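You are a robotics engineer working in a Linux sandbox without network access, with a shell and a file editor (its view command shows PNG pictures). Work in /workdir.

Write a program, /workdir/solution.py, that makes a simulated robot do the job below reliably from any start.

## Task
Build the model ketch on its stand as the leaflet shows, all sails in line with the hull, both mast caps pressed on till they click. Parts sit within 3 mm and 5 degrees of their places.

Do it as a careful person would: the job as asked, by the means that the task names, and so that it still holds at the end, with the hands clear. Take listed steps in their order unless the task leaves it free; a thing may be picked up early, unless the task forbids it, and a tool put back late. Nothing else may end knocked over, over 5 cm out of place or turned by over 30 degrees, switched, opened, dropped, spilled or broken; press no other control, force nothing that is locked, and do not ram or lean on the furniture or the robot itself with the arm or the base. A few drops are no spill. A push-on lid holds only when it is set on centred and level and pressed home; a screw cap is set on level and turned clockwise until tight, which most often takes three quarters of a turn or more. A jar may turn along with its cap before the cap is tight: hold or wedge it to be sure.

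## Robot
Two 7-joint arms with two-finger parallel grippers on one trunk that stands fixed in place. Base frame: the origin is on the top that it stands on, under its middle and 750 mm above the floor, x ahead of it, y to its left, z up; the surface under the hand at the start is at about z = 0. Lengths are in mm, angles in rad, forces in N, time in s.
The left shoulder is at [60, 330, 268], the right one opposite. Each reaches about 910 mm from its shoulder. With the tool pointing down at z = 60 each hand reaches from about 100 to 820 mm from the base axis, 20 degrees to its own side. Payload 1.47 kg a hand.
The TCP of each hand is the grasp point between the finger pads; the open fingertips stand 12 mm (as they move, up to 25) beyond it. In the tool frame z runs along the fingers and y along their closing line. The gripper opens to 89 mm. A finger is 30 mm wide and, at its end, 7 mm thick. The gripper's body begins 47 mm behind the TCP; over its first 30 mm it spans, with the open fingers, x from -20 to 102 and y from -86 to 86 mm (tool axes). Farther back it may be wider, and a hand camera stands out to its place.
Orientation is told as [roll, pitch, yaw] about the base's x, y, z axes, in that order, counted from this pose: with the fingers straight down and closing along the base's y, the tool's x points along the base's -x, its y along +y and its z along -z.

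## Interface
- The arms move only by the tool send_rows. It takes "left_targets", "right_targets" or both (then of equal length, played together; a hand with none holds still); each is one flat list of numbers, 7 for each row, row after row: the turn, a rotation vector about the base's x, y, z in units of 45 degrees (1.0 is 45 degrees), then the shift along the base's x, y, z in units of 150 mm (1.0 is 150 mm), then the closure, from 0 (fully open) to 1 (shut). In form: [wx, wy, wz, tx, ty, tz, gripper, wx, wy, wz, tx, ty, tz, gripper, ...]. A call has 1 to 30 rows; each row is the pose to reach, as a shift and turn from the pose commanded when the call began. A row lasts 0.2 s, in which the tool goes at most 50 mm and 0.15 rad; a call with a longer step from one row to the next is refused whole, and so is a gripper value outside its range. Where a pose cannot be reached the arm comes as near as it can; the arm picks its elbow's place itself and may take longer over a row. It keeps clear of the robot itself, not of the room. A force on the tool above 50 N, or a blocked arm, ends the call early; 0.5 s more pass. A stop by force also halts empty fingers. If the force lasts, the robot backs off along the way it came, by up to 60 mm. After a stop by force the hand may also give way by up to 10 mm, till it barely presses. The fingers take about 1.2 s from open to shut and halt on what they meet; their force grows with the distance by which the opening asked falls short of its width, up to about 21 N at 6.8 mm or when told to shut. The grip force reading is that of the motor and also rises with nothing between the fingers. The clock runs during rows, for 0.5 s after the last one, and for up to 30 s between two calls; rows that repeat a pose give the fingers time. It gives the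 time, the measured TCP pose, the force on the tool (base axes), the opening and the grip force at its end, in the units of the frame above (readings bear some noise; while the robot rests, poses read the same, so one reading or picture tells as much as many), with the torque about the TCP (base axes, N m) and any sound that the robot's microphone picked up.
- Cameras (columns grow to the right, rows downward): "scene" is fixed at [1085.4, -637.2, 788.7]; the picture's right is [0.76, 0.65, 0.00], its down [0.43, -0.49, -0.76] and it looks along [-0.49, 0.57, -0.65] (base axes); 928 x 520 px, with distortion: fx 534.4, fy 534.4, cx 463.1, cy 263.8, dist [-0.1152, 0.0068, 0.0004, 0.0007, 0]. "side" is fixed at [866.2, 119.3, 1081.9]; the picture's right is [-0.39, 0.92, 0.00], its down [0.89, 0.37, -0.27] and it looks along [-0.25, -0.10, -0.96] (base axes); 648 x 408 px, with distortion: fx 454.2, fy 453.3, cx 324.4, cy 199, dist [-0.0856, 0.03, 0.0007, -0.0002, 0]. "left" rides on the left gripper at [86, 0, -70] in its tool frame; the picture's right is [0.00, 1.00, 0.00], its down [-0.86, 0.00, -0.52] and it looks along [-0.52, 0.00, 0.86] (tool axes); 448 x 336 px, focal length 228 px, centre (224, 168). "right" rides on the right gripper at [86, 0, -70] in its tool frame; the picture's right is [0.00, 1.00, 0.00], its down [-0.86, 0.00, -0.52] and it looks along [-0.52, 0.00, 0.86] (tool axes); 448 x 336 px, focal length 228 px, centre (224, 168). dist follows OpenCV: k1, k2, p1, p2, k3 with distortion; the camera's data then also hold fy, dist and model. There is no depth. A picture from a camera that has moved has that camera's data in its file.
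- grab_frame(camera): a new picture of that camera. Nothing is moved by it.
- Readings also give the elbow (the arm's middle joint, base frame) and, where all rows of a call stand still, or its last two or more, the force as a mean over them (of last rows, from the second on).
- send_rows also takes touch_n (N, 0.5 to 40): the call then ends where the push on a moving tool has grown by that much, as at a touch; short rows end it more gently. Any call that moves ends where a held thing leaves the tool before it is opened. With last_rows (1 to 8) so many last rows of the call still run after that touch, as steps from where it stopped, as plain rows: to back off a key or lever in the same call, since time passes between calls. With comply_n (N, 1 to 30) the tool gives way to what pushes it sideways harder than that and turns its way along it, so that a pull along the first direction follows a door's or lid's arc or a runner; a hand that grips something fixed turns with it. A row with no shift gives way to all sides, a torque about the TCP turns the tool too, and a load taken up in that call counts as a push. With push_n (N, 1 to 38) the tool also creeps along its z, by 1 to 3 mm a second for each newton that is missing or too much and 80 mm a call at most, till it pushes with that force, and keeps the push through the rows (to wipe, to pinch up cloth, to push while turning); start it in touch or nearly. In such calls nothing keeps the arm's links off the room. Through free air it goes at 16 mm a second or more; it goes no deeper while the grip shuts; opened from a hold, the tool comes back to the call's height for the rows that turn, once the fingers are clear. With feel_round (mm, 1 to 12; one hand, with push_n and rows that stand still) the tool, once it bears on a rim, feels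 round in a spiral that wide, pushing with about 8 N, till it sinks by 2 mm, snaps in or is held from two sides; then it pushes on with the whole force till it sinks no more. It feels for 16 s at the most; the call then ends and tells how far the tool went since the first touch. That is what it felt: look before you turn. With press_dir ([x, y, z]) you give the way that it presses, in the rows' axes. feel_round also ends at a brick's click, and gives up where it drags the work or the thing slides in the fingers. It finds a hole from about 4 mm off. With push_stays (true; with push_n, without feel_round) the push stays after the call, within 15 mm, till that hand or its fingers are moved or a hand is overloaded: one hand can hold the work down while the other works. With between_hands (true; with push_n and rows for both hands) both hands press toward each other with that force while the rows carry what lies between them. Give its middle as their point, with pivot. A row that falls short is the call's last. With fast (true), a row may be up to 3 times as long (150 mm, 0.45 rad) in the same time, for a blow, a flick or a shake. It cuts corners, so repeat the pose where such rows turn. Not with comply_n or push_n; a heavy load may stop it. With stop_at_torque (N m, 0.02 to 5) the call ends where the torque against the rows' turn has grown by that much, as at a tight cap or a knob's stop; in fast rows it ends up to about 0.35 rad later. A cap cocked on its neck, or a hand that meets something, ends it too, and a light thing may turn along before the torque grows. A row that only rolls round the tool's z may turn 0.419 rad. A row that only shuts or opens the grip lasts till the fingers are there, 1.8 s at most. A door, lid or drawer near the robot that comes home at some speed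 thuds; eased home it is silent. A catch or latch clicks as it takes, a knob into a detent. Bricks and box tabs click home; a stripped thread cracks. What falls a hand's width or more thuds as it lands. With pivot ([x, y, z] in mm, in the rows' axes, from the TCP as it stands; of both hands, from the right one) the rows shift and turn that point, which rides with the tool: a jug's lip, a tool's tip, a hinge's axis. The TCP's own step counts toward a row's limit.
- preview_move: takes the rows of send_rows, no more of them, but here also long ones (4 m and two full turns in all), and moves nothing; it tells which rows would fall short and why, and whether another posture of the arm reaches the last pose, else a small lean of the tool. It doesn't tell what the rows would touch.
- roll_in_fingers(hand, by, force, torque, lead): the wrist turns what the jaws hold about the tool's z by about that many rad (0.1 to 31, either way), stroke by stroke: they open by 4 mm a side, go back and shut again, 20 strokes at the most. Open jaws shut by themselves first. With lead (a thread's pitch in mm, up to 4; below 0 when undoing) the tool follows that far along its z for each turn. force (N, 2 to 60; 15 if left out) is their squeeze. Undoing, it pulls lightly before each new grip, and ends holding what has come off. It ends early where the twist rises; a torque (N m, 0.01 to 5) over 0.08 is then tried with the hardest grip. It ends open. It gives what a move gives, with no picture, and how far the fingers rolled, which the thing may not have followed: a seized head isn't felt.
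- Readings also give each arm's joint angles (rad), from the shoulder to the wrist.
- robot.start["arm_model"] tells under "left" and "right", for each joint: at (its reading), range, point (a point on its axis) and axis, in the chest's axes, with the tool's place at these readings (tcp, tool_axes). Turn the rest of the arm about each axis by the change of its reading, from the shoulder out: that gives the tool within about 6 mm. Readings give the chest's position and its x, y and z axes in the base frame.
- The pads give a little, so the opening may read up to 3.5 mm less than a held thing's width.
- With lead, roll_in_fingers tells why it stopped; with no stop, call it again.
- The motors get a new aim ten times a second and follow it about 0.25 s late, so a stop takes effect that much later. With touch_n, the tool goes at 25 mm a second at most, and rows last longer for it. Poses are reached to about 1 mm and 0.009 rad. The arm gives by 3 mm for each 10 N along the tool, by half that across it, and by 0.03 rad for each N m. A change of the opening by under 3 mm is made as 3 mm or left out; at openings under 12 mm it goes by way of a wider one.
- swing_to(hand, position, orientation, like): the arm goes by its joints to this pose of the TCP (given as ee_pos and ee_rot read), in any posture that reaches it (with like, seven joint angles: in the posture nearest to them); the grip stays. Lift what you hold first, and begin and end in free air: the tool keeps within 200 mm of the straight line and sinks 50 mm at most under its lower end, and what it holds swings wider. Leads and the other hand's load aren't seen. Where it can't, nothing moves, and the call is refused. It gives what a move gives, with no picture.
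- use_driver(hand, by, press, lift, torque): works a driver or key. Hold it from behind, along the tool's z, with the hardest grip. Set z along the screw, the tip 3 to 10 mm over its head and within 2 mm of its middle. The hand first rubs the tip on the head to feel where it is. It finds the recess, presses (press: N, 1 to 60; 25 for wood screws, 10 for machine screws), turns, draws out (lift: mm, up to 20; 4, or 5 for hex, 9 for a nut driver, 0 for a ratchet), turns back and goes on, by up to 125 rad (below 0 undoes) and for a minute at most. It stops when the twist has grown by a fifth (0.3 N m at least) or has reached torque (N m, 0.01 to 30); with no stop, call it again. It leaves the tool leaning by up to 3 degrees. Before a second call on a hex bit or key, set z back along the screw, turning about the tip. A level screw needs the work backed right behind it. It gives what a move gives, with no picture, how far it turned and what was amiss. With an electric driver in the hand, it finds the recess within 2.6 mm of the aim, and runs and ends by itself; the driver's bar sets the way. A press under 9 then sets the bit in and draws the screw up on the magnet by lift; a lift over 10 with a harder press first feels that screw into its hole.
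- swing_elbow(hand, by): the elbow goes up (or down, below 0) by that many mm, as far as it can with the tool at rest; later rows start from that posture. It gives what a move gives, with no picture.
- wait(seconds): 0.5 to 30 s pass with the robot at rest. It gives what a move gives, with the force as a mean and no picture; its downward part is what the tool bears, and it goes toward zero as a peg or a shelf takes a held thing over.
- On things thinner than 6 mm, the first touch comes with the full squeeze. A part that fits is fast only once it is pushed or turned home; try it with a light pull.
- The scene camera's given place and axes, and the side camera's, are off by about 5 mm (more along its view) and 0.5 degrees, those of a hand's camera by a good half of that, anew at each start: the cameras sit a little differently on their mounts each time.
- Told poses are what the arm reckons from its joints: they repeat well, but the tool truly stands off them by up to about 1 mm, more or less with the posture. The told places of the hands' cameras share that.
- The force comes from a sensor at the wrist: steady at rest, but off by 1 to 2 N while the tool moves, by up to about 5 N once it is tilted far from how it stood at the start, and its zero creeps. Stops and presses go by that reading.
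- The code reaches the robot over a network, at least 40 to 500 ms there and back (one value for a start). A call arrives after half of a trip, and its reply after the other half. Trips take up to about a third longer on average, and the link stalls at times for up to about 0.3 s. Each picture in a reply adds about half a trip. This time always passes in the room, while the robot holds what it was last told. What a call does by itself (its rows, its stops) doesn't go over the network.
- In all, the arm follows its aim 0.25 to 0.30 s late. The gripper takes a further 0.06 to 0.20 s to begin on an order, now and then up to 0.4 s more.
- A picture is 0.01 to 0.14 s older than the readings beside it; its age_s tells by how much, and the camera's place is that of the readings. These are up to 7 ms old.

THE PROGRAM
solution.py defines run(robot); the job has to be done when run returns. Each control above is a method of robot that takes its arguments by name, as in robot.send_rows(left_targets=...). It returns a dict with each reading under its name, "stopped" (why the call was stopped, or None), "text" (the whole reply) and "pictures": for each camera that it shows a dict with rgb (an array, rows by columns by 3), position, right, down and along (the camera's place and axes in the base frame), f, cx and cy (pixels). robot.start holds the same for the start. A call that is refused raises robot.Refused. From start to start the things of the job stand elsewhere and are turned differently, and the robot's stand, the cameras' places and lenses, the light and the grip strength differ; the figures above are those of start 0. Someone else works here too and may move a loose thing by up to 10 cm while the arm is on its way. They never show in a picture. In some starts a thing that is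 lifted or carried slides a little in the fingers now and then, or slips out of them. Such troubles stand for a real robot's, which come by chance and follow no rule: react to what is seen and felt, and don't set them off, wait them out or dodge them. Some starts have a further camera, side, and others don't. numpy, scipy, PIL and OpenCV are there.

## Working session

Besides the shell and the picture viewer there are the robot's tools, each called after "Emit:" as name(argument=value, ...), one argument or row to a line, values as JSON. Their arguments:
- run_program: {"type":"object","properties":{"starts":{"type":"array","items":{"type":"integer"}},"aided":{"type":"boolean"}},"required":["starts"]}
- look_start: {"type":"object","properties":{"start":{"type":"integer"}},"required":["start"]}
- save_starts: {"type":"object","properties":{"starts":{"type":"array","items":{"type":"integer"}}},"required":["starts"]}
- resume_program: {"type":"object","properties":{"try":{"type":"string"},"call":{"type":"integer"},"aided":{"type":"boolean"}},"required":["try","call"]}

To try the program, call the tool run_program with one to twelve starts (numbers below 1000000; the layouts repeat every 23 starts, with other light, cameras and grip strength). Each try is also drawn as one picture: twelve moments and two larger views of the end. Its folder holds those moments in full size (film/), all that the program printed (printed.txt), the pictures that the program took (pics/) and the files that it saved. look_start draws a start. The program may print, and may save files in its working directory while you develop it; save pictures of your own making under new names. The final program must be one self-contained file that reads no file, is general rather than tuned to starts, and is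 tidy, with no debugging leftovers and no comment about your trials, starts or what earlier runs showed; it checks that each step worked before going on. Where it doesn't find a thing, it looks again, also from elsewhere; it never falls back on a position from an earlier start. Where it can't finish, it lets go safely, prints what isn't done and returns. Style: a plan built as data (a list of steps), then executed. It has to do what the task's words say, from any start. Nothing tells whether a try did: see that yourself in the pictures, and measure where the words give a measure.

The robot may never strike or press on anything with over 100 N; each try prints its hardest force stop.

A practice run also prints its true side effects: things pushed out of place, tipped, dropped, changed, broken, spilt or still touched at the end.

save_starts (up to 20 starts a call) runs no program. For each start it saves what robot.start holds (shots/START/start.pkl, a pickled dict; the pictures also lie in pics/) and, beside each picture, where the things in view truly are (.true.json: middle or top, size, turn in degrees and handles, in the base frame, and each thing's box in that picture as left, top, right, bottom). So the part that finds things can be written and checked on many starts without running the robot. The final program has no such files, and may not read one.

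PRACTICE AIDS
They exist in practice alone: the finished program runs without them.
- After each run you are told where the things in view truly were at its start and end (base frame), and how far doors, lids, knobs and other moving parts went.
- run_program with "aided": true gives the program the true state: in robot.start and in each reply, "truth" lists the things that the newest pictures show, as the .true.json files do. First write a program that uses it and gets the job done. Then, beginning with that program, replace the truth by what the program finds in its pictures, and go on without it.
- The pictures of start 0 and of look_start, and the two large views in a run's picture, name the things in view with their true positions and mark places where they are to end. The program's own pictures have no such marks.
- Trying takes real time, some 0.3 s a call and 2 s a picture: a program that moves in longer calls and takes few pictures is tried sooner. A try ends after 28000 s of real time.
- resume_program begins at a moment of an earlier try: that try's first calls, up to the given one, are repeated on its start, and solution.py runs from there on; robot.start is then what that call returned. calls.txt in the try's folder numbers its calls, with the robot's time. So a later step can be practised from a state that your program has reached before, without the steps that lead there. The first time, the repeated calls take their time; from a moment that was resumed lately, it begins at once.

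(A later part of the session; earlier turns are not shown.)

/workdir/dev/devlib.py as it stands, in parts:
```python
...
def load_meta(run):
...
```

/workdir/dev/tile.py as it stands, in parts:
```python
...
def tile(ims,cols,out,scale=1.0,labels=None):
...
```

```bash
cd /workdir/dev; cat p7_find.py; cat d1.py devlib.py show.py
```

```text
# ---------------------------------------------------------------- finding things

def find_tray(view):
    tray = Body(None, TRAY)
    seeds = [shift(x, y, BOARD_HEIGHT) @ turn(EZ, a)
             for x in range(400, 701, 100) for y in range(-250, 251, 100) for a in range(70, 111, 2)]
    best = [pose for _, pose in sweep(tray, [view], (), seeds, (50, 50, 0), 1.7)[:4]]
    score = seek(tray, [view], (), best, (8, 8, 0), (5, 5, 0.5, 0.2, 0.2, 1), 4)
    note(f"tray {score:.2f} {tray.pose[:3, 3].round(1)}")
    return tray.pose


def find_leaflet(views, tray):
    leaflet = Body(None, LEAFLET)
    seeds = [tray @ shift(x, y, -BOARD_HEIGHT) @ turn(EZ, a)
             for x in (-100, 0, 100) for y in (150, 250) for a in range(-114, -65, 2)]
    best = [pose for _, pose in sweep(leaflet, views, (), seeds, (50, 50, 0), 1.4)[:4]]
    score = seek(leaflet, views, (), best, (8, 8, 0), (5, 5, 0.5, 0.2, 0.2, 1), 4)
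    note(f"leaflet {score:.2f} {leaflet.pose[:3, 3].round(1)}")
    return leaflet.pose


@cache
def rests_of(kind):
    """The directions in a part's frame that may point down when it lies on a flat top."""
    corners = kind.shape.corners - kind.shape.centroid
    faces = ConvexHull(corners).equations
    likes = stack(lambda k: turn(EZ, 360 * k / kind.symmetry)[:3, :3], range(kind.symmetry))
    rocked = unit(circle(0, 0, 7, 1, 12))
    found = []
    for *down, depth in faces[np.argsort(-faces[:, 3])]:
        steady = (apply(align(EZ, down), rocked) @ corners.T).max(1).min() > -depth
        if steady and all((likes @ down @ other).max() < 0.9 for other in found):
            found.append(np.array(down))
    return found


def levelled(kind, pose):
    """The pose nearest to a given one in which a part can lie on a flat top."""
    downs = [pose[:3, :3] @ turn(EZ, 360 * k / kind.symmetry)[:3, :3] @ rest for rest in rests_of(kind) for k in range(kind.symmetry)]
    return about(apply(pose, kind.shape.middle), align(min(downs, key=lambda down: down[2]), -EZ)) @ pose


def lowered(shape, pose, level):
    return shift(z=level - apply(pose, shape.corners)[:, 2].min()) @ pose


def leaning(tray, shape, pose):
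    """The poses in which a thing that lies level near the board's edge might lean on that edge instead."""
    middle = apply(pose, shape.middle)
    local = apply(inv(tray), middle) - BOARD.middle
    beyond = np.abs(local[:2]) - BOARD.size[:2] / 2
    out = tray[:3, beyond.argmax()] * np.sign(local[beyond.argmax()])
    if not -8 < beyond.max() < ((middle - apply(pose, shape.corners)) @ out).max() + 6:
        return []
    return [lowered(shape, about(middle, turn(np.cross(EZ, out), a)) @ pose, tray[2, 3] - BOARD_HEIGHT) for a in range(0, 50, 7)]


def recognise(part, views, blockers, tray, poses, reach):
    """Fits a loose part where it lies best, about one of the level poses. Gives its agreement."""
    flat = [lowered(part.shape, pose, ground(tray, apply(pose, part.shape.middle))) for pose in poses]
    tilted = [other for pose in poses for other in leaning(tray, part.shape, pose)]
    found = [(seek(part, views, blockers, flat, (reach, reach, 0), (3, 3, 0.5, 0.7, 0.7, 4)), part.pose)]
    if tilted:
        found.append((seek(part, views, blockers, tilted, (reach, reach, 0), (3, 3, 1, 4, 4, 4)) - 0.03, part.pose))
    score, part.pose = max(found, key=first)
    return score


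def spun(part, pose, degrees):
    return [about(apply(pose, part.shape.middle), turn(EZ, a)) @ pose for a in degrees]


# ======== development harness
import pickle, time, os, traceback
DEV=dict(truth={},meta=[],t0=time.time(),job=None,calls=0)
TN={"red hull":"red lower hull","blue hull":"blue upper hull","cask":"water cask","hatch":"fore hatch","cabin":"deck cabin","main cap":"mast cap","mizzen cap":"mast cap"}
def note(text,part=None):
    extra=''
    if part is not None and part.pose is not None and part.carrier is None:
        extra=' at %s hd %.1f tilt %.1f'%(middle_of(part).round(1),heading(part.pose),angle(part.pose[:3,2],EZ))
        t=DEV['truth'].get(TN.get(part.name,part.name))
        if t: extra+=' TRUE %s %s %s'%(t['centre'],t['yaw'],t['tilt'])
    print('[%d c%d v%d]'%(time.time()-DEV['t0'],DEV['calls'],len(DEV['meta'])),text+extra,flush=True)
class Spy:
    def __init__(s,robot): s.r=robot;s.start=robot.start;s.Refused=robot.Refused;s.see(robot.start)
    def see(s,r):
        for t in r.get('truth',[]) or []:
            if 'centre' in t: DEV['truth'][t['name']]=t
    def __getattr__(s,n):
        f=getattr(s.r,n)
        def call(**k):
            r=f(**k);DEV['calls']+=1;s.see(r)
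            DEV.setdefault('log',[]).append((n,{a:b for a,b in k.items() if 'targets' not in a},{a:b for a,b in r.items() if a not in ('pictures','truth')}))
            for key in r:
                if 'sound' in key or 'heard' in key: print('   SOUND',key,r[key])
            return r
        return call
def state(job):
    return dict(arms=[(a.mount.pose.copy(),DEV['told'][a.side],a.shoulder,a.closure,a.offset) for a in job.arms],
        bodies={b.name:(None if b.pose is None else b.pose.copy(),b.carrier,getattr(b,'built',False)) for b in [job.stand,job.board,job.holders,job.leaflet,*job.parts.values()]})
_look=Arm.look
def look(self):
    self.settle()
    picture=self.robot.grab_frame(camera=self.side)["pictures"][self.side]
    DEV['meta'].append(dict(side=self.side,tool=self.pose,open=self.opening,cam={k:(cv2.imencode('.png',v)[1] if k=='rgb' else v) for k,v in picture.items()},state=state(DEV['job']),truth=dict(DEV['truth'])))
    return self.view(picture)
Arm.look=look
def truth_pose(part):
    t=DEV['truth'][TN.get(part.name,part.name)]
    R=turn(EZ,t['yaw'])
    if part.kind is KINDS['cap']: R=R@LYING
    return shift(*t['centre'])@R@shift(*-part.shape.middle)
def dev_tray(self):
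    m=DEV['truth']['long mast']['centre']
    self.stand.pose=self.board.pose=self.holders.pose=shift(round((m[0]+25)/50)*50-50,round((m[1]-395)/50)*50-15,11)@turn(EZ,90)
    self.leaflet.pose=shift(self.stand.pose[0,3]-160,self.stand.pose[1,3],0)
def dev_parts(self):
    for p in self.parts.values():
        if p.kind.holder is not None and p.name!='bowsprit': p.pose=self.stand.pose@p.kind.holder
        elif p.name=='bowsprit':
            t=DEV['truth']['bowsprit'];p.pose=shift(*t['centre'])@turn(EZ,t['yaw']+180)@shift(*-p.shape.middle)
        elif p.name!='mizzen cap' and TN.get(p.name,p.name) in DEV['truth']: p.pose=truth_pose(p)
def dev_search(self,part,views):
    note('  SEARCH by truth'); part.pose=truth_pose(part)
    track(part,self.inspect(part),self.bodies(part),RESTING,(6,6,0))
def shoot(job,target,az,el,dist,arms=None):
    d=-np.array([np.cos(np.radians(az))*np.cos(np.radians(el)),np.sin(np.radians(az))*np.cos(np.radians(el)),np.sin(np.radians(el))]);found=[]
    for arm in arms or job.arms:
        room=job.room(arm)
        for roll in range(0,360,15):
            cam=shift(*(np.asarray(target)-d*dist))@align(EZ,d)@turn(EZ,roll+1e-6);tool=cam@inv(arm.mount.pose)
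            c=float(Posture(arm.shoulder,tool).strain)
            if c<12 and room.hand_clearance(tool,88.8)>=8 and room.arm_clearance(arm.shoulder,tool[None])>10:
                found.append((c+3*(gap(arm.pose,job.home(arm))[0]<20)+gap(arm.pose,tool)[1]/90+(angle(tool[:3,2],-EZ)/40)**2,arm,tool))
    if not found: print('no shot',az,el,dist);return
    _,arm,tool=min(found,key=first)
    try: job.move(arm,tool,88.8);job.look(arm)
    except Setback as e: print('shot failed',az,el,e)
_send=Arm.send
def send(self,poses,**o):
    before=self.pose;r=_send(self,poses,**o);DEV.setdefault('sends',[]).append((self.side,before,poses[-1],self.pose,len(poses),o,r));return r
Arm.send=send
EXTRA=None;SKIP=()
def run(robot):
    robot=Spy(robot);states={}
    try:
        if RESUME:
            S=pickle.load(open('/workdir/runs/%s/states.pkl'%RESUME[0],'rb'))[RESUME[1]]
            st=pickle.load(open('/workdir/shots/0/start.pkl','rb'))
            robot.start={**st,**robot.start,'pictures':st['pictures']}
        job=DEV['job']=Job(robot);DEV['told']={a.side:a.mount.pose.copy() for a in job.arms}
        if RESUME:
            job.views=[]
            for a,s in zip(job.arms,S['arms']): a.mount.pose,DEV['told'][a.side],a.shoulder,a.closure,a.offset=s
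            for a in job.arms: a.read(robot.wait(seconds=.5));a.aim=a.pose
            for b in [job.stand,job.board,job.holders,job.leaflet,*job.parts.values()]: b.pose,b.carrier,b.built=S['bodies'][b.name]
            DEV['calls']=S['calls']+2
            for b in job.parts.values():
                if b.built and 'mast' in b.name: b.pivot=(0,0,12)
        else: job.get_ready()
        note('ready %s %s'%(job.stand.pose[:3,3].round(1),[np.r_[(a.mount.pose-DEV['told'][a.side])[:3,3],np.degrees(rotvec(a.mount.pose@inv(DEV['told'][a.side])))].round(2) for a in job.arms]))
        if EXTRA: EXTRA(job)
        for step in PLAN:
            if job.parts[step.part].built: continue
            if step.part==STOP: break
            if step.part in SKIP: continue
            job.arms[0].read(robot.wait(seconds=.5))
            states[step.part]=dict(state(job),calls=DEV['calls']);pickle.dump(states,open('states.pkl','wb'))
            note('== '+step.part)
            try: job.build(step)
            except Setback as e:
                note('SETBACK %s'%e)
                if any(a.held for a in job.arms): break
    except Exception: print(traceback.format_exc()[-700:])
    pickle.dump(DEV['meta'],open('meta.pkl','wb'));pickle.dump(DEV['log'],open('calls.pkl','wb'));pickle.dump(DEV.get('sends'),open('sends.pkl','wb'))
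Job.find_parts=dev_parts;Job.search=dev_search
import pickle,sys,os,json
import numpy as np
np.set_printoptions(precision=2,suppress=True,linewidth=170)
from tile import tile
G={}
for f in ('p1_core.py','p2_parts.py','p3_view.py','p4_fit.py','p5_arm.py','p6_plan.py','p7_find.py','p8_job.py'):
    f=os.path.join(os.path.dirname(os.path.abspath(__file__)),f)
    if os.path.exists(f): exec(compile(open(f).read(),f,'exec'),globals())
def tool_of(e):
    T=np.eye(4);T[:3,:3]=e['R'];T[:3,3]=e['p'];return T@TOOL_DOWN
def load_log(path):
    L=pickle.load(open(path,'rb')); M={};told={}
    for side in ('left','right'):
        ms=[inv(tool_of(e))@camera_pose(e['cam']) for e in L if e['side']==side]
        if not ms: continue
        m=np.eye(4);m[:3,3]=np.median([x[:3,3] for x in ms],0);m[:3,:3]=Rotation.from_matrix([x[:3,:3] for x in ms]).mean().as_matrix()
        told[side]=m;M[side]=Body(m.copy())
    V=[View(e['cam'],M[e['side']],camera_pose(e['cam'])@inv(told[e['side']]),e['side'],e.get('open',88.8)) for e in L]
    return L,V,M
def overlay(v,bodies,blockers=(),scale=3,crop=None,gain=1.0,lines=True):
    im=cv2.resize(np.clip(v.rgb[:,:,::-1]*float(gain),0,255).astype(np.uint8),None,fx=scale,fy=scale,interpolation=cv2.INTER_CUBIC)
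    allp=[]
    for b in bodies:
        idx,px,n,l=v.edges(b,list(blockers)+list(bodies))
        allp.append(px)
        if lines:
          for p in (px+.5)*scale-.5:
            cv2.circle(im,(int(round(p[0])),int(round(p[1]))),1 if scale>2 else 0,(255,0,255) if b.name=='finger' else (255,255,0),-1)
    if crop:
        p=allp[0]; c=(p.min(0)+p.max(0))/2 if len(p) else v.centre
        w,h=crop; x=int(np.clip(c[0]-w/2,0,v.size[0]-w));y=int(np.clip(c[1]-h/2,0,v.size[1]-h))
        im=im[int(y*scale):int((y+h)*scale),int(x*scale):int((x+w)*scale)]
    return im
def ortho(v,T,x0,x1,y0,y1,s=5,grid=10,gain=1.0):
    "picture rectified on plane z=0 of frame T; x right, y up"
    X,Y=np.meshgrid(np.arange(x0,x1,1/s),np.arange(y1,y0,-1/s))
    P=apply(T,np.stack([X,Y,0*X],-1))
    px=v.project(P).astype(np.float32)
    im=cv2.remap(np.clip(v.rgb[:,:,::-1]*float(gain),0,255).astype(np.uint8),px[...,0],px[...,1],cv2.INTER_CUBIC)
    o=im.copy()
    for x in range(int(np.ceil(x0/grid))*grid,int(x1),grid):
        cv2.line(o,(int((x-x0)*s),0),(int((x-x0)*s),im.shape[0]),(255,255,0),1)
        if x%(2*grid)==0: cv2.putText(im,str(x),(int((x-x0)*s)+1,10),0,.38,(0,255,0),1)
    for y in range(int(np.ceil(y0/grid))*grid,int(y1),grid):
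        cv2.line(o,(0,int((y1-y)*s)),(im.shape[1],int((y1-y)*s)),(255,255,0),1)
        if y%(2*grid)==0: cv2.putText(im,str(y),(0,int((y1-y)*s)-1),0,.38,(0,255,0),1)
    return cv2.addWeighted(im,.7,o,.3,0)
def load_meta(run):
    import glob
    path=glob.glob('/workdir/runs/%s*/meta.pkl'%run)[0]
    L=pickle.load(open(path,'rb'));V=[]
    for e in L:
        cam=dict(e['cam']);cam['rgb']=cv2.imdecode(cam['rgb'],1)
        k=('left','right').index(e['side']);a=e['state']['arms'][k]
        V.append(View(cam,Body(a[0].copy()),e['tool'] if 'tool' in e else camera_pose(cam)@inv(a[1]),e['side'],e['open']))
    return L,V
def fk_points(model,q,chest=(0,0,268)):
    P=np.array(model['point'],float);A=np.array(model['axis'],float);P=np.r_[P,[model['tcp']]]
    for j in range(7):
        T=about(P[j],turn(A[j]*(q[j]-model['at'][j])+1e-12))
        P[j+1:]=apply(T,P[j+1:]);A[j+1:]=A[j+1:]@T[:3,:3].T
    return P+chest,A
def reply_pose(r,side):
    T=shift(*r[side+'_ee_pos']);T[:3,:3]=Rotation.from_euler('xyz',r[side+'_ee_rot']).as_matrix();return T@TOOL_DOWN
"show.py RUN 'v1,v2' 'names' [scale w h lines]"
from devlib import *
SH={'stand':STAND,'board':BOARD,'holders':HOLDERS,'leaflet':LEAFLET,**{s.part:KINDS[s.kind].shape for s in PLAN}}
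def bodies_at(L,k):
    return {n:Body(p,SH[n],n,c) for n,(p,c,*_) in L[k]['state']['bodies'].items() if p is not None}
if __name__=='__main__':
    L,V=load_meta(sys.argv[1]);ks=eval('['+sys.argv[2]+']');names=sys.argv[3].split(',')
    a=[float(x) for x in sys.argv[4:]]+[None]*5;sc=a[0] or 3;w=int(a[1] or 150);h=int(a[2] or 130);mode=a[3] if a[3] is not None else 2
    ims=[];lab=[]
    for k in ks:
        k,j=k if isinstance(k,tuple) else (k,k)
        B=bodies_at(L,j);bs=[B[n] for n in names if n in B and B[n].carrier in (None,V[k].side)]
        for lines in {2:(False,True),1:(True,),0:(False,)}[mode]:
            ims.append(overlay(V[k],bs,fingers_of(V[k]),sc,(w,h),1.25,lines));lab.append(k)
    tile(ims,int(a[4] or max(1,1800//(w*sc))),'/workdir/v/a.png',1,lab)
```

```bash
cd /workdir/dev; cat p8_job.py
```

```text
# ---------------------------------------------------------------- the job

@dataclass
class Step:
    """A part, what it goes onto, and where on that."""
    part: str
    kind: str
    parent: str
    seat: tuple


PLAN = [
    Step("red hull", "red hull", "stand", (0, 0, 29.5)),
    Step("blue hull", "blue hull", "red hull", (0, 0, 46.8)),
    Step("rudder", "rudder", "blue hull", (-143, 0, -2)),
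    Step("bowsprit", "bowsprit", "blue hull", (120, 0, 4.2)),
    Step("cask", "cask", "blue hull", (-29, 0, 0)),
    Step("hatch", "hatch", "blue hull", (76, 0, 0)),
    Step("dinghy", "dinghy", "blue hull", (13, 0, 0)),
    Step("cabin", "cabin", "blue hull", (-62, 0, 0)),
    Step("lifebuoy", "lifebuoy", "cabin", (0, 0, 19.4)),
    Step("short mast", "short mast", "blue hull", (-95, 0, 0)),
    Step("long mast", "long mast", "blue hull", (50, 0, 0)),
    Step("small sail", "small sail", "short mast", (0, 0, 24)),
    Step("large sail", "large sail", "long mast", (0, 0, 24)),
    Step("topsail", "topsail", "long mast", (0, 0, 118)),
    Step("foresail", "foresail", "blue hull", (103, 0, 0)),
    Step("main cap", "cap", "long mast", (0, 0, 184)),
    Step("mizzen cap", "cap", "short mast", (0, 0, 108)),
]

RESTING = (3, 3, 0.7, 1, 1, 3)  # how far a part that stands somewhere may be off, in mm and degrees
HELD = (0.8, 0.3, 0.6, 0.8, 1.0, 0.8)
HOME_HEIGHT = 340.0
SURVEY = ((-330, 40), (-350, -150), (-120, -170), (-100, 20), (130, 20), (130, -170), (370, -150), (350, 40))
PROBES = np.array([(r * np.cos(a), r * np.sin(a)) for r, n in ((1.5, 4), (2.8, 8)) for a in np.arange(n) * 2 * np.pi / n])
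SEEN = 0.3  # the agreement from which a part counts as seen


@dataclass(eq=False)
class Part(Body):
    kind: Kind = None
    parent: Body = None
    seat: np.ndarray = None
    built: bool = False


def swivelled(pose, degrees):
    return [pose @ turn(EZ, a) for a in degrees]


def middle_of(body):
    return apply(body.pose, body.shape.middle)


class Job:
    def __init__(self, robot):
        self.robot = robot
        self.arms = [Arm(robot, side) for side in ("left", "right")]
        self.views = [arm.view(robot.start["pictures"][arm.side]) for arm in self.arms]
        self.stand, self.board, self.holders, self.leaflet = (
            Body(None, shape, name) for shape, name in
            ((STAND, "stand"), (BOARD, "board"), (HOLDERS, "holders"), (LEAFLET, "leaflet")))
        self.parts = {}
        for step in PLAN:
            kind = KINDS[step.kind]
            self.parts[step.part] = Part(None, kind.shape, step.part, kind=kind, seat=shift(*step.seat),
                                         parent=self.parts.get(step.parent, self.stand))

    # ---- what is where

    def bodies(self, *but):
        """All that stands in a known place."""
        known = [self.stand, self.holders, self.leaflet, *self.parts.values()]
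        return [b for b in known if b.pose is not None and b.carrier is None and b not in but]

    def room(self, arm, *but):
        return Room(self.board.pose, self.bodies(*but) + [Body(self.home(other), PALM) for other in self.arms if other is not arm])

    def goal(self, part):
        """Where a part belongs. On a mast it follows the mast's lean, but stays in line with the hull."""
        pose = part.parent.pose
        if part.parent is not self.stand and part.parent.kind.symmetry == ROUND:
            keel = part.parent.parent.pose
            pose = shift(*pose[:3, 3] - keel[:3, 3]) @ about(keel[:3, 3], align(keel[:3, 2], pose[:3, 2])) @ keel
        return pose @ part.seat

    def level(self, body):
        """The height at which the stand, or a part on it, belongs."""
        return BOARD_HEIGHT if body is self.stand else self.level(body.parent) + body.seat[2, 3]

    def error(self, part):
        """How far a part is from its place, in mm and degrees."""
        goal, count = self.goal(part), part.kind.symmetry
        distance = np.linalg.norm(middle_of(part) - apply(goal, part.shape.middle))
        if count == ROUND:
            return distance, angle(part.pose[:3, 2], goal[:3, 2])
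        return distance, min(gap(part.pose, goal @ turn(EZ, 360 * k / count))[1] for k in range(count))

    # ---- moving and looking

    @staticmethod
    def home(arm):
        side = np.sign(arm.shoulder[1])
        return shift(390, 420 * side, HOME_HEIGHT) @ turn(EZ, 90 * side) @ TOOL_DOWN

    def move(self, arm, goal, opening=None):
        """Brings a hand to a pose by a free way, once the other one is out of the way."""
        for other in self.arms:
            if other is not arm and gap(other.pose, self.home(other))[0] > 20:
                self.travel(other, self.home(other))
        self.travel(arm, goal, opening)

    def travel(self, arm, goal, opening=None):
        room = self.room(arm)
        wide = arm.opening if opening is None else max(opening, arm.opening)
        legs = route(arm, goal, room, wide)
        if legs is None:
            raise Setback("no free way")
        for k, poses in enumerate(legs):
            if opening is not None and k == len(legs) // 2:
                arm.closure = closure_for(opening)
            stopped = arm.travel(poses[1:-1:2] + poses[-1:])
            if stopped:
                raise Setback(f"stopped on the way: {stopped}")
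        if gap(arm.pose, goal)[0] > 3 and (arm.follow([goal]) or gap(arm.pose, goal)[0] > 3):
            raise Setback("the arm falls short")

    def look(self, arm):
        self.views.append(arm.look())
        return self.views[-1]

    def look_at(self, body, distance, earlier=(), arms=None, opening=80):
        """Takes a picture of a body from a free place with a clear view, away from the earlier views."""
        target, blockers, found = middle_of(body), self.bodies(body), []
        sample = body.shape.skin[0][::max(1, len(body.shape.skin[0]) // 40)]
        for arm in arms or self.arms:
            poses, costs = viewpoints(arm, target, distance, [view.pose[:3, 3] for view in earlier])
            costs += any(gap(other.pose, self.home(other))[0] > 20 for other in self.arms if other is not arm)
            costs += np.linalg.norm(target - arm.shoulder) / 100
            room, best = self.room(arm), np.inf
            for k in np.argsort(costs):
                if costs[k] >= best:
                    break
                if room.hand_clearance(poses[k], FULL_OPENING) >= 12 and room.arm_clearance(arm.shoulder, poses[k:k + 1]) > 10:
                    eye = (poses[k] @ arm.mount.pose)[:3, 3]
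                    cost = costs[k] + 8 * obscured(eye, apply(body.pose, sample), blockers).mean()
                    found.append((cost, arm, poses[k]))
                    best = min(best, cost)
        if not found:
            raise Setback(f"no view of the {body.name}")
        _, arm, pose = min(found, key=first)
        self.move(arm, pose, opening)
        return self.look(arm)

    def inspect(self, body, count=2, arms=None):
        views = []
        for _ in range(count):
            views.append(self.look_at(body, 135 + 0.8 * body.shape.radius, views, arms))
        return views

    def overview(self, camera="scene"):
        picture = self.robot.grab_frame(camera=camera)["pictures"][camera]
        return View(picture, Body(camera_pose(picture)))

    # ---- getting ready

    def get_ready(self):
        for arm in self.arms:
            arm.follow([shift(z=max(0, HOME_HEIGHT - arm.pose[2, 3])) @ arm.pose])
            arm.travel(leg(arm.shoulder, arm.pose, self.home(arm), arm.wind)[0][::-2][::-1])
        overview = self.overview()
        self.set_tray(find_tray(overview))
        self.leaflet.pose = find_leaflet([overview], self.board.pose)
        self.survey()
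        for arm in self.arms:
            self.fit_fingers(arm)
        tray = Body(self.board.pose, TRAY)
        track(tray, self.views, (), (5, 5, 1, 0.1, 0.1, 1), (25, 25, 0), [(0, 0, a) for a in (-1, 0, 1)])
        self.set_tray(tray.pose)
        self.calibrate()
        fit([(overview, tray)], {overview.mount: (8, 8, 8, 0.7, 0.7, 0.7)}, (), (10, 8, 6, 4, 3, 2))
        self.leaflet.pose = find_leaflet([overview], self.board.pose)
        self.find_parts()

    def set_tray(self, pose):
        """Takes the tray to lie flat on the table at a pose, with the parts that come in holders in them."""
        pose = shift(*pose[:2, 3], BOARD_HEIGHT) @ turn(EZ, heading(pose))
        self.stand.pose = self.board.pose = self.holders.pose = pose
        for part in self.parts.values():
            if part.kind.holder is not None:
                part.pose = pose @ part.kind.holder

    def survey(self):
        """Looks down on the tray and round it. The fingers stand differently each time, for the cameras' calibration."""
        views = []
        for (x, y), opening in zip(SURVEY, itertools.cycle((30, 55, FULL_OPENING, 70))):
            spot = Body(self.board.pose @ shift(x, y), CAP, "tray")
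            views.append(self.look_at(spot, 330, opening=opening))
        return views

    def fit_fingers(self, arm):
        """Corrects the camera's place on the hand by where it sees the fingers."""
        terms = [(view, finger) for view in self.views if view.side == arm.side for finger in fingers_of(view)]
        for reach, step, blur in ((8, 1.0, 1.5), (1.6, 0.4, 0)):
            shifts = grid([reach] * 3, step)
            arm.mount.pose = shift(*-shifts[agreement(terms, (), shifts, blur).argmax()]) @ arm.mount.pose
        fit(terms, {arm.mount: (2, 2, 2, 0.3, 0.3, 0.3)}, reaches=(3, 2, 2))

    def calibrate(self):
        """Fits each camera's mount from views all round the stand, and brings both arms to agree on where that is."""
        stands = []
        for arm in self.arms:
            self.inspect(self.stand, 4, [arm])
            views, stand = [view for view in self.views if view.side == arm.side], Body(self.stand.pose, STAND)
            terms = [(view, body) for view in views for body in [stand, *fingers_of(view)]]
            fit(terms, {stand: (2, 2, 1, 0.1, 0.1, 0.5), arm.mount: (1, 1, 1, 0.35, 0.35, 0.35)}, self.bodies(self.stand), (5, 4, 3, 2, 2))
            stands.append(stand.pose)
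        self.set_tray(between(*stands, 0.5))
        for arm, stand in zip(self.arms, stands):
            arm.offset = (self.stand.pose - stand)[:3, 3]
            arm.pose = arm.aim = shift(*arm.offset) @ arm.pose
            note(f"offset {arm.offset.round(1)}")

    # ---- one part

    def locate(self, part):
        """Looks closely at a part and fits it; searches for it if it is not where it was."""
        views = self.inspect(part)
        if part.kind.holder is not None:
            score = track(part, views, self.bodies(part), RESTING, (6, 6, 0), [(0, 0, a) for a in range(-32, 33, 4)])
        else:
            poses = spun(part, levelled(part.kind, part.pose), range(-30, 31, 6) if part.shape.radius > 20 else range(0, 360, 12))
            score = recognise(part, views, self.bodies(part), self.board.pose, poses, 6)
        note(f"  located {part.name} {score:.2f}", part)
        if score < SEEN:
            self.search(part, views)
        return views

    def choose(self, part):
        kind, goal, best = part.kind, self.goal(part), None
        for arm in sorted(self.arms, key=lambda arm: np.linalg.norm(arm.shoulder - part.pose[:3, 3])):
            best = plan_transfer(arm, self.room(arm, part), kind, part.pose, kind.draw + 20, goal,
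                                 drawing(kind, goal, kind.entry + 3), best.cost if best else 25) or best
        if best is None:
            raise Setback("no grasp serves")
        return best

    def take(self, part, transfer, views):
        arm, pinch = transfer.arm, transfer.pinch
        part.pose = part.pose @ transfer.first
        self.move(arm, part.pose @ transfer.grasp @ shift(z=-BACK_OFF), transfer.opening)
        if abs(arm.opening - transfer.opening) > 2:
            arm.grip(transfer.opening)
        hover = self.look(arm)
        blockers = self.bodies(part)
        track(part, [hover], blockers, (1, 1, 0.2, 0.4, 0.4, 0.7), (3, 3, 0))
        score = agreement([(hover, part)], blockers)[0]
        note(f"  hover {score:.2f}", part)
        if score < SEEN:
            raise Setback("it is no longer there")
        tool = part.pose @ transfer.grasp
        arm.follow([tool @ shift(z=-finger_tip(pinch.width) - 20)])
        if arm.follow([tool], touch_n=5) and gap(arm.pose, tool)[0] > 2:
            arm.follow([tool @ shift(z=-BACK_OFF)])
            raise Setback("the fingers met something")
        around = self.look(arm)
        fit([(hover, part), (around, part)], {part: (0.7, 0.7, 0.2, 0.4, 0.4, 0.7)}, blockers, (3, 2, 2))
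        note("  around", part)
        arm.grip(0)
        note(f"  gripped {arm.opening} force {arm.force}")
        if abs(arm.opening - pinch.width) > 2.5 + 0.05 * pinch.width:
            arm.grip(transfer.opening)
            arm.follow([tool @ shift(z=-BACK_OFF)])
            raise Setback("the grip missed")
        held = inv(arm.pose) @ part.pose
        point, across = apply(held, pinch.point), held[:3, :3] @ pinch.across
        if len(part.kind.skews) == 1:
            held = about(point, align(across, EY * np.sign(across[1]))) @ held
        part.pose, part.carrier, arm.held = shift(y=-point[1]) @ held, arm.side, part
        arm.hold = part.pose, self.look(arm)
        arm.follow([shift(z=part.kind.draw + 20) @ arm.aim], step=12)
        self.check_hold(arm)

    def check_hold(self, arm):
        """Looks whether the part has slid in the fingers, and fits it there."""
        view, blockers, part = self.look(arm), self.bodies(), arm.held
        part.pose, earlier = arm.hold
        before = anchor = part.pose

        def scores():
            return np.array([agreement([(v, part)], blockers)[0] for v in (view, earlier)])

        if part.kind.swivels:
            seek(part, [view], blockers, swivelled(before, range(-8, 9)), (0, 0, 0), HELD, 2)
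        else:
            fit([(view, part)], {part: HELD}, blockers, (3, 2, 2))
        before = part.pose
        near, unmoved = part.pose, scores()
        poses = [turn(EY, a) @ before for a in (-16, -8, -4, 0, 4, 8, 16)]
        seek(part, [view], blockers, poses, (8, 0, 8), (2, 0.3, 2, 0.8, 3, 0.8), 2)
        gain = scores() - unmoved
        slid = gain[0] > 0.06 and gain[0] - gain[1] > 0.1
        if slid:
            arm.hold = part.pose, view
        else:
            part.pose = near
        d = part.pose @ inv(anchor)
        note(f"  held {unmoved.round(2)} gain {gain.round(2)} {'SLID' * int(slid)} opening {arm.opening} moved {(middle_of(part) - apply(anchor, part.shape.middle)).round(1)} {np.degrees(rotvec(d)).round(1)} force {arm.force}")
        return view

    def riders(self, body):
        built = [part for part in self.parts.values() if part.built and part.parent is body]
        return built + [rider for part in built for rider in self.riders(part)]

    def fit_seat(self, part, views):
        """Fits what a part goes onto; all that is built on that goes along."""
        parent, before = part.parent, part.parent.pose
        blockers = [*self.bodies(parent), part]
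        if parent.pivot:
            turns = [(a, b, 0) for a in (-2, -1, 0, 1, 2) for b in (-2, -1, 0, 1, 2)]
            score = track(parent, views, blockers, (0.7, 0.7, 0.7, 1, 1, 0), (0, 0, 0), turns)
        else:
            parent.pose = shift(*before[:2, 3], self.level(parent)) @ turn(EZ, heading(before))
            score = track(parent, views, blockers, (1, 1, 0.3, 0.4, 0.1, 0.3), (6, 6, 0), [(0, 0, a) for a in (-1, 0, 1)])
        note(f"  seat {score:.2f} moved {(apply(parent.pose, part.seat[:3, 3]) - apply(before, part.seat[:3, 3])).round(1)} {np.degrees(rotvec(parent.pose @ inv(before))).round(1)}")
        if score < 0.2:
            parent.pose = before
        for rider in self.riders(parent):
            rider.pose = parent.pose @ inv(before) @ rider.pose

    def beside(self, arm, pose):
        """A free pose to one side of a given one, from which the camera sees past what the hand holds."""
        room = self.room(arm)
        wide = 20 + arm.held.shape.size[1] * 0.7
        for rise, aside in itertools.product((10, 30, 60), (wide, -wide)):
            other = shift(z=rise) @ pose @ shift(y=aside)
            if (min(room.hand_clearance(other, arm.opening), room.clearance(other @ arm.held.pose, arm.held.shape)) > 8
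                    and Posture(arm.shoulder, other).possible() and room.arm_clearance(arm.shoulder, other[None]) > 5):
                return other
        return None

    def feed(self, arm, tool, way, kind):
        """Feeds what the hand holds to a pose along a way. It gives way to the sides, and feels round where it is stopped.

        Tells whether the part went into its seat.
        """
        arm.settle()
        free, aside, left = arm.force, np.zeros(3), (tool - arm.aim)[:3, 3] @ way
        probes, stops = iter(PROBES @ align(EZ, way)[:3, :2].T), []
        against = touched = 0
        for _ in range(70):
            step = 2.0 if left > kind.entry - 5 or left < 5 or touched or against > 0.8 else min(16, left - 3)
            touched = arm.follow([shift(*aside - way * (left - step)) @ tool], **({"touch_n": 3} if step > 3 else {}))
            against = (free - arm.force) @ way
            across = arm.force - free + against * way
            sideways = np.linalg.norm(across)
            left = (tool - arm.pose)[:3, 3] @ way
            if sideways > 0.5 or against > 0.5 or left < 0:
                note(f"    left {left:.1f} against {against:.1f} across {across.round(1)} aside {aside.round(1)} {arm.reply['stopped'] and 'stop'}")
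            if left < -2.5:
                return True
            if against <= kind.firm:
                aside += unit(across) * np.clip(0.5 * sideways - 0.15, 0, 0.7)
                continue
            stops.append(left)
            inside = left < max(kind.entry, *stops) - 2.5
            if left < 1.5 or inside and (sideways < 0.8 or len(stops) > 5):
                return True
            if len(stops) > 12 or np.linalg.norm(aside) > 5:
                return inside
            steered = sideways > 0.3 + 0.12 * against
            aside = aside + (0.4 if inside else 0.9) * unit(across) if steered else next(probes)
            left += 1
            arm.follow([shift(*-way * (1 + 0.3 * against)) @ arm.aim, shift(*aside - way * left) @ tool])
        return False

    def press(self, arm, way):
        arm.settle()
        free = arm.force
        for _ in range(24):
            arm.follow([shift(*way * 0.8) @ arm.aim])
            note(f"    press {(inv(self.goal(arm.held)) @ arm.pose @ arm.held.pose)[:3, 3].round(1)} force {(arm.force - free).round(1)} {arm.reply['text'][-90:] if 'click' in arm.reply['text'] else ''}")
            if "click" in arm.reply["text"] or (free - arm.force) @ way > 30:
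                break
        self.look(arm)
        for _ in range(8):
            if np.linalg.norm(arm.force - free) < 1.5:
                break
            arm.follow([shift(*(arm.force - free) * 0.1) @ arm.aim])
            note(f"    ease {(arm.force - free).round(1)}")

    def put(self, arm, like):
        part, kind = arm.held, arm.held.kind

        def tool(back):
            goal = self.goal(part) @ like
            return shift(*drawing(kind, goal, back)) @ goal @ inv(part.pose)

        views = []
        for rise in (10, 10, 1):
            pose = shift(z=rise) @ tool(kind.entry + 3)
            other = pose if views else self.beside(arm, pose)
            self.move(arm, shift(z=30) @ pose if other is None else other)
            views.append(self.check_hold(arm))
            self.fit_seat(part, views)
        way = -drawing(kind, self.goal(part), 1)
        arm.follow([tool(kind.entry + 2)])
        note(f"  fed {self.feed(arm, tool(0), way, kind)}")
        arm.follow([shift(*-way * 0.3) @ arm.aim])
        self.look(arm)
        note(f"  rel {(inv(self.goal(part)) @ arm.pose @ part.pose)[:3, 3].round(1)}")
        if kind is KINDS["cap"]:
            self.press(arm, way)
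        arm.let_loose()
        arm.grip(max(14, arm.opening + 9))
        arm.follow([arm.aim @ shift(z=-BACK_OFF)], step=15)
        return self.look(arm)

    def verify(self, part, view):
        views = [view, self.look_at(part, 135 + 0.8 * part.shape.radius, [view])]
        self.fit_seat(part, views)
        goal, count = self.goal(part), part.kind.symmetry
        like = min((goal @ turn(EZ, 360 * k / count) for k in range(count)), key=lambda pose: gap(pose, part.pose)[1])
        found = []
        turns = [(0, 0, a) for a in range(-30, 31, 2)] if part.kind.swivels else [(0, 0, 0), *np.r_[np.eye(3), -np.eye(3)] * 3]
        for part.pose in (like, part.pose):
            found.append((track(part, views, self.bodies(part), (1, 1, 1, 1.5, 1.5, 2), (4, 4, 4), turns) - 0.02 * len(found), part.pose))
        score, part.pose = max(found, key=first)
        d = inv(self.goal(part)) @ part.pose
        note(f"  placed {score:.2f} error {np.round(self.error(part), 1)} rel {d[:3, 3].round(1)}", part)

    def build(self, step):
        part = self.parts[step.part]
        views = self.locate(part)
        transfer = self.choose(part)
        tool = part.pose @ transfer.first @ transfer.grasp
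        note(f"  plan {transfer.arm.side} cost {transfer.cost:.1f} tilt {angle(tool[:3, 2], -EZ):.0f} grasp {transfer.grasp[:3, 3].round(1)} z {transfer.grasp[:3, 2].round(2)} x {transfer.grasp[:3, 0].round(2)} open {transfer.opening}")
        self.take(part, transfer, views)
        self.verify(part, self.put(transfer.arm, transfer.last))
        part.built = True
        if "mast" in step.kind:
            part.pivot = (0, 0, 12)
        if part.kind.swivels:
            part.pivot = (0, 0, 40)
```

```bash
cd /workdir/dev; cat tile.py t10.py t12.py t4.py; cat > t14.py <<'E'
from devlib import *
r=sys.argv[1]
L,V=load_meta('025_start%s/'%r) if False else load_meta('025_start%s'%r)
tile([v.rgb[:,:,::-1].copy() for v in V[:8]],4,'/workdir/v/a.png',1,list(range(8)))
for t in L[-1]['truth'].values(): print(t['name'],t['centre'],t['yaw'],t['tilt'],t['size'])
E
ls ../runs | grep 025; python t14.py 6
```

```text
import sys,cv2,numpy as np
def tile(ims,cols,out,scale=1.0,labels=None):
    ims=[cv2.imread(i) if isinstance(i,str) else i for i in ims]
    if scale!=1: ims=[cv2.resize(i,None,fx=scale,fy=scale,interpolation=cv2.INTER_CUBIC if scale>1 else cv2.INTER_AREA) for i in ims]
    h=max(i.shape[0] for i in ims);w=max(i.shape[1] for i in ims)
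    rows=(len(ims)+cols-1)//cols
    o=np.zeros((h*rows,w*cols,3),np.uint8)
    for k,i in enumerate(ims):
        i=np.ascontiguousarray(i)
        if labels: cv2.putText(i,str(labels[k]),(3,14),0,.5,(0,255,0),1)
        o[k//cols*h:k//cols*h+i.shape[0],k%cols*w:k%cols*w+i.shape[1]]=i
    cv2.imwrite(out,o)
if __name__=='__main__':
    import os
    f=sys.argv[3:]
    tile(f,int(sys.argv[1]),'/workdir/v/a.png',float(sys.argv[2]),[os.path.basename(x)[:-4] for x in f])
from devlib import *
import glob,time
def truth_of(s):
    T={}
    for f in glob.glob(f'../shots/{s}/pics/*.true.json'):
        for t in json.load(open(f))['things']: T[t['name']]=t
    return T
def stand_of(s):
    m=truth_of(s)['long mast']['centre']
    return shift(round((m[0]+25)/50)*50-50,round((m[1]-395)/50)*50-15,11)@turn(EZ,90)
TRAY=Shape(*BOARD.solids,*STAND.solids,spacing=6)
def sweep(body,views,poses,reach,step,blur,keep):
    shifts=grid(reach,step);tried=[]
    for body.pose in poses:
        sc=agreement([(v,body) for v in views],(),shifts,blur);tried.append((sc.max(),shift(*shifts[sc.argmax()])@body.pose))
    return [p for _,p in sorted(tried,key=first)[-keep:]]
if __name__=='__main__':
  for s in sorted(int(x) for x in os.listdir('../shots')):
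    st=pickle.load(open(f'../shots/{s}/start.pkl','rb'));P=stand_of(s);t0=time.time()
    vs=[View(st['pictures'][c],Body(camera_pose(st['pictures'][c]))) for c in ('scene',) if c in st['pictures']]
    tray=Body(None,TRAY)
    seeds=[shift(x,y,11)@turn(EZ,a) for x in range(400,701,100) for y in range(-250,251,100) for a in range(70,111,2)]
    best=sweep(tray,vs,seeds,(50,50,0),5,2.0,4)
    sc=seek(tray,vs,(),best,(8,8,0),(5,5,5,.5,.5,1),4)
    t1=time.time()
    leaf=Body(None,LEAFLET)
    best=sweep(leaf,vs,[tray.pose@shift(x,y,-11)@turn(EZ,a) for x in (-100,0,100) for y in (150,250) for a in range(-110,-69,2)],(50,50,0),4,1.5,4)
    sl=seek(leaf,vs,(),best,(8,8,0),(5,5,5,.5,.5,1),4)
    print(s,'%.2f'%sc,(tray.pose-P)[:3,3],'%.1f'%heading(tray.pose),'leaf %.2f'%sl,(leaf.pose-P)[:3,3],'%.1f'%heading(leaf.pose),'%.1f %.1f'%(t1-t0,time.time()-t1),flush=True)
"t12.py RUN part : why planning fails in the last state of a run"
from devlib import *
exec(open('d1.py').read())
def job_at(run,k=-1):
    import glob
    L=pickle.load(open(glob.glob('/workdir/runs/%s*/meta.pkl'%run)[0],'rb'));S=L[k]['state']
    class R: start=pickle.load(open('../shots/0/start.pkl','rb'))
    job=Job(R())
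    for a,s in zip(job.arms,S['arms']): a.mount.pose=s[0];a.pose=a.aim=job.home(a)
    for b in [job.stand,job.board,job.holders,job.leaflet,*job.parts.values()]: b.pose,b.carrier,b.built=S['bodies'][b.name]
    return job
def why(job,part,goal=None,n=400):
    kind=part.kind;goal=job.goal(part) if goal is None else goal
    grasps,pinches,costs=grasps_of(kind);widths=np.array([p.width for p in pinches])
    for arm in job.arms:
        room=job.room(arm,part)
        a=Station(arm,room,kind,part.pose,EZ*(kind.draw+20),grasps,widths,TAKING);b=Station(arm,room,kind,goal,drawing(kind,goal,kind.entry+12),grasps,widths,LEAVING)
        tot=costs+a.costs.min(1)+b.costs.min(1)
        print(arm.side,'reach take',np.isfinite(a.costs.min(1)).sum(),'leave',np.isfinite(b.costs.min(1)).sum(),'both',np.isfinite(tot).sum())
        rows=[]
        for g in np.argsort(tot)[:n]:
            if not np.isfinite(tot[g]): break
            r=[]
            for st in (a,b):
                k=st.costs[g].argmin();tool=st.pose@st.turns[k]@grasps[g]
                r+=[room.hand_clearance(tool,widths[g]),room.hand_clearance(tool,max(14,widths[g]+9)),room.arm_clearance(arm.shoulder,tool[None])]
            rows.append((min(r),tot[g],g,r))
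        for m,t,g,r in sorted(rows,key=first,reverse=True)[:4]: print('  cost %.1f'%t,grasps[g][:3,3],grasps[g][:3,2],np.round(r,1))
if __name__=='__main__':
    job=job_at(sys.argv[1]);why(job,job.parts[sys.argv[2]])
from devlib import *
import time,glob
exec(open('d1.py').read())
for s in map(int,sys.argv[1:]):
    class R:
        start=pickle.load(open(f'../shots/{s}/start.pkl','rb'))
    job=Job(R());DEV['truth']={}
    for f in glob.glob(f'../shots/{s}/pics/*.true.json'):
        for t in json.load(open(f))['things']: DEV['truth'][t['name']]=t
    dev_tray(job);dev_parts(job);out=[];t0=time.time()
    for step in PLAN[:-1]:
        p=job.parts[step.part]
        if p.pose is None: out.append(p.name[:5]+':?')
        else:
          c=apply(p.pose,p.shape.corners);p.pose=shift(z=max(0,(ground(job.board.pose,c)-c[:,2]).max()))@p.pose if p.kind.holder is None else p.pose
          try:
            tr=job.choose(p); out.append('%s:%s%.0f'%(p.name[:5],tr.arm.side[0].upper(),tr.cost))
          except Setback: out.append(p.name[:5]+':XX')
        p.pose=job.goal(p)
    print(s,job.stand.pose[:2,3],' '.join(out),'%.0fs'%(time.time()-t0),flush=True)
025_start0
025_start1
025_start10
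025_start11
025_start12
025_start15
025_start19
025_start2
025_start3
025_start5
025_start6
025_start8
red lower hull [625.0, -330.0, 28.0] 90.0 0 [295.0, 54.0, 34.0]
blue upper hull [659.0, 64.0, 34.0] -89.0 0 [321.0, 58.0, 46.0]
rudder [550.0, -452.0, 49.0] 90.0 3 [66.0, 12.0, 68.0]
bowsprit [550.0, 209.0, 25.0] -87.0 90 [8.0, 8.0, 95.0]
deck cabin [437.0, -512.0, 25.0] 92.0 0 [37.0, 31.0, 29.0]
lifebuoy [481.0, -263.0, 15.0] 64.0 0 [24.0, 23.0, 8.0]
water cask [694.0, -272.0, 8.0] -92.0 90 [16.0, 16.0, 20.0]
dinghy [684.0, -155.0, 15.0] 1.0 15 [54.0, 24.0, 16.0]
fore hatch [538.0, -120.0, 18.0] -167.0 0 [22.0, 22.0, 14.0]
long mast [475.0, 295.0, 109.0] 90.0 0 [8.0, 8.0, 196.0]
short mast [475.0, -495.0, 71.0] 90.0 0 [8.0, 8.0, 120.0]
large sail [360.0, -396.0, 75.0] 90.0 1 [135.0, 14.0, 132.0]
topsail [360.0, 256.0, 42.0] 90.0 1 [91.0, 14.0, 63.0]
small sail [445.0, -399.0, 63.0] 90.0 1 [90.0, 14.0, 105.0]
foresail [440.0, 188.0, 84.0] 90.0 2 [139.0, 3.0, 150.0]
mast cap [571.0, -50.0, 18.0] 148.0 87 [15.0, 15.0, 19.0]
```

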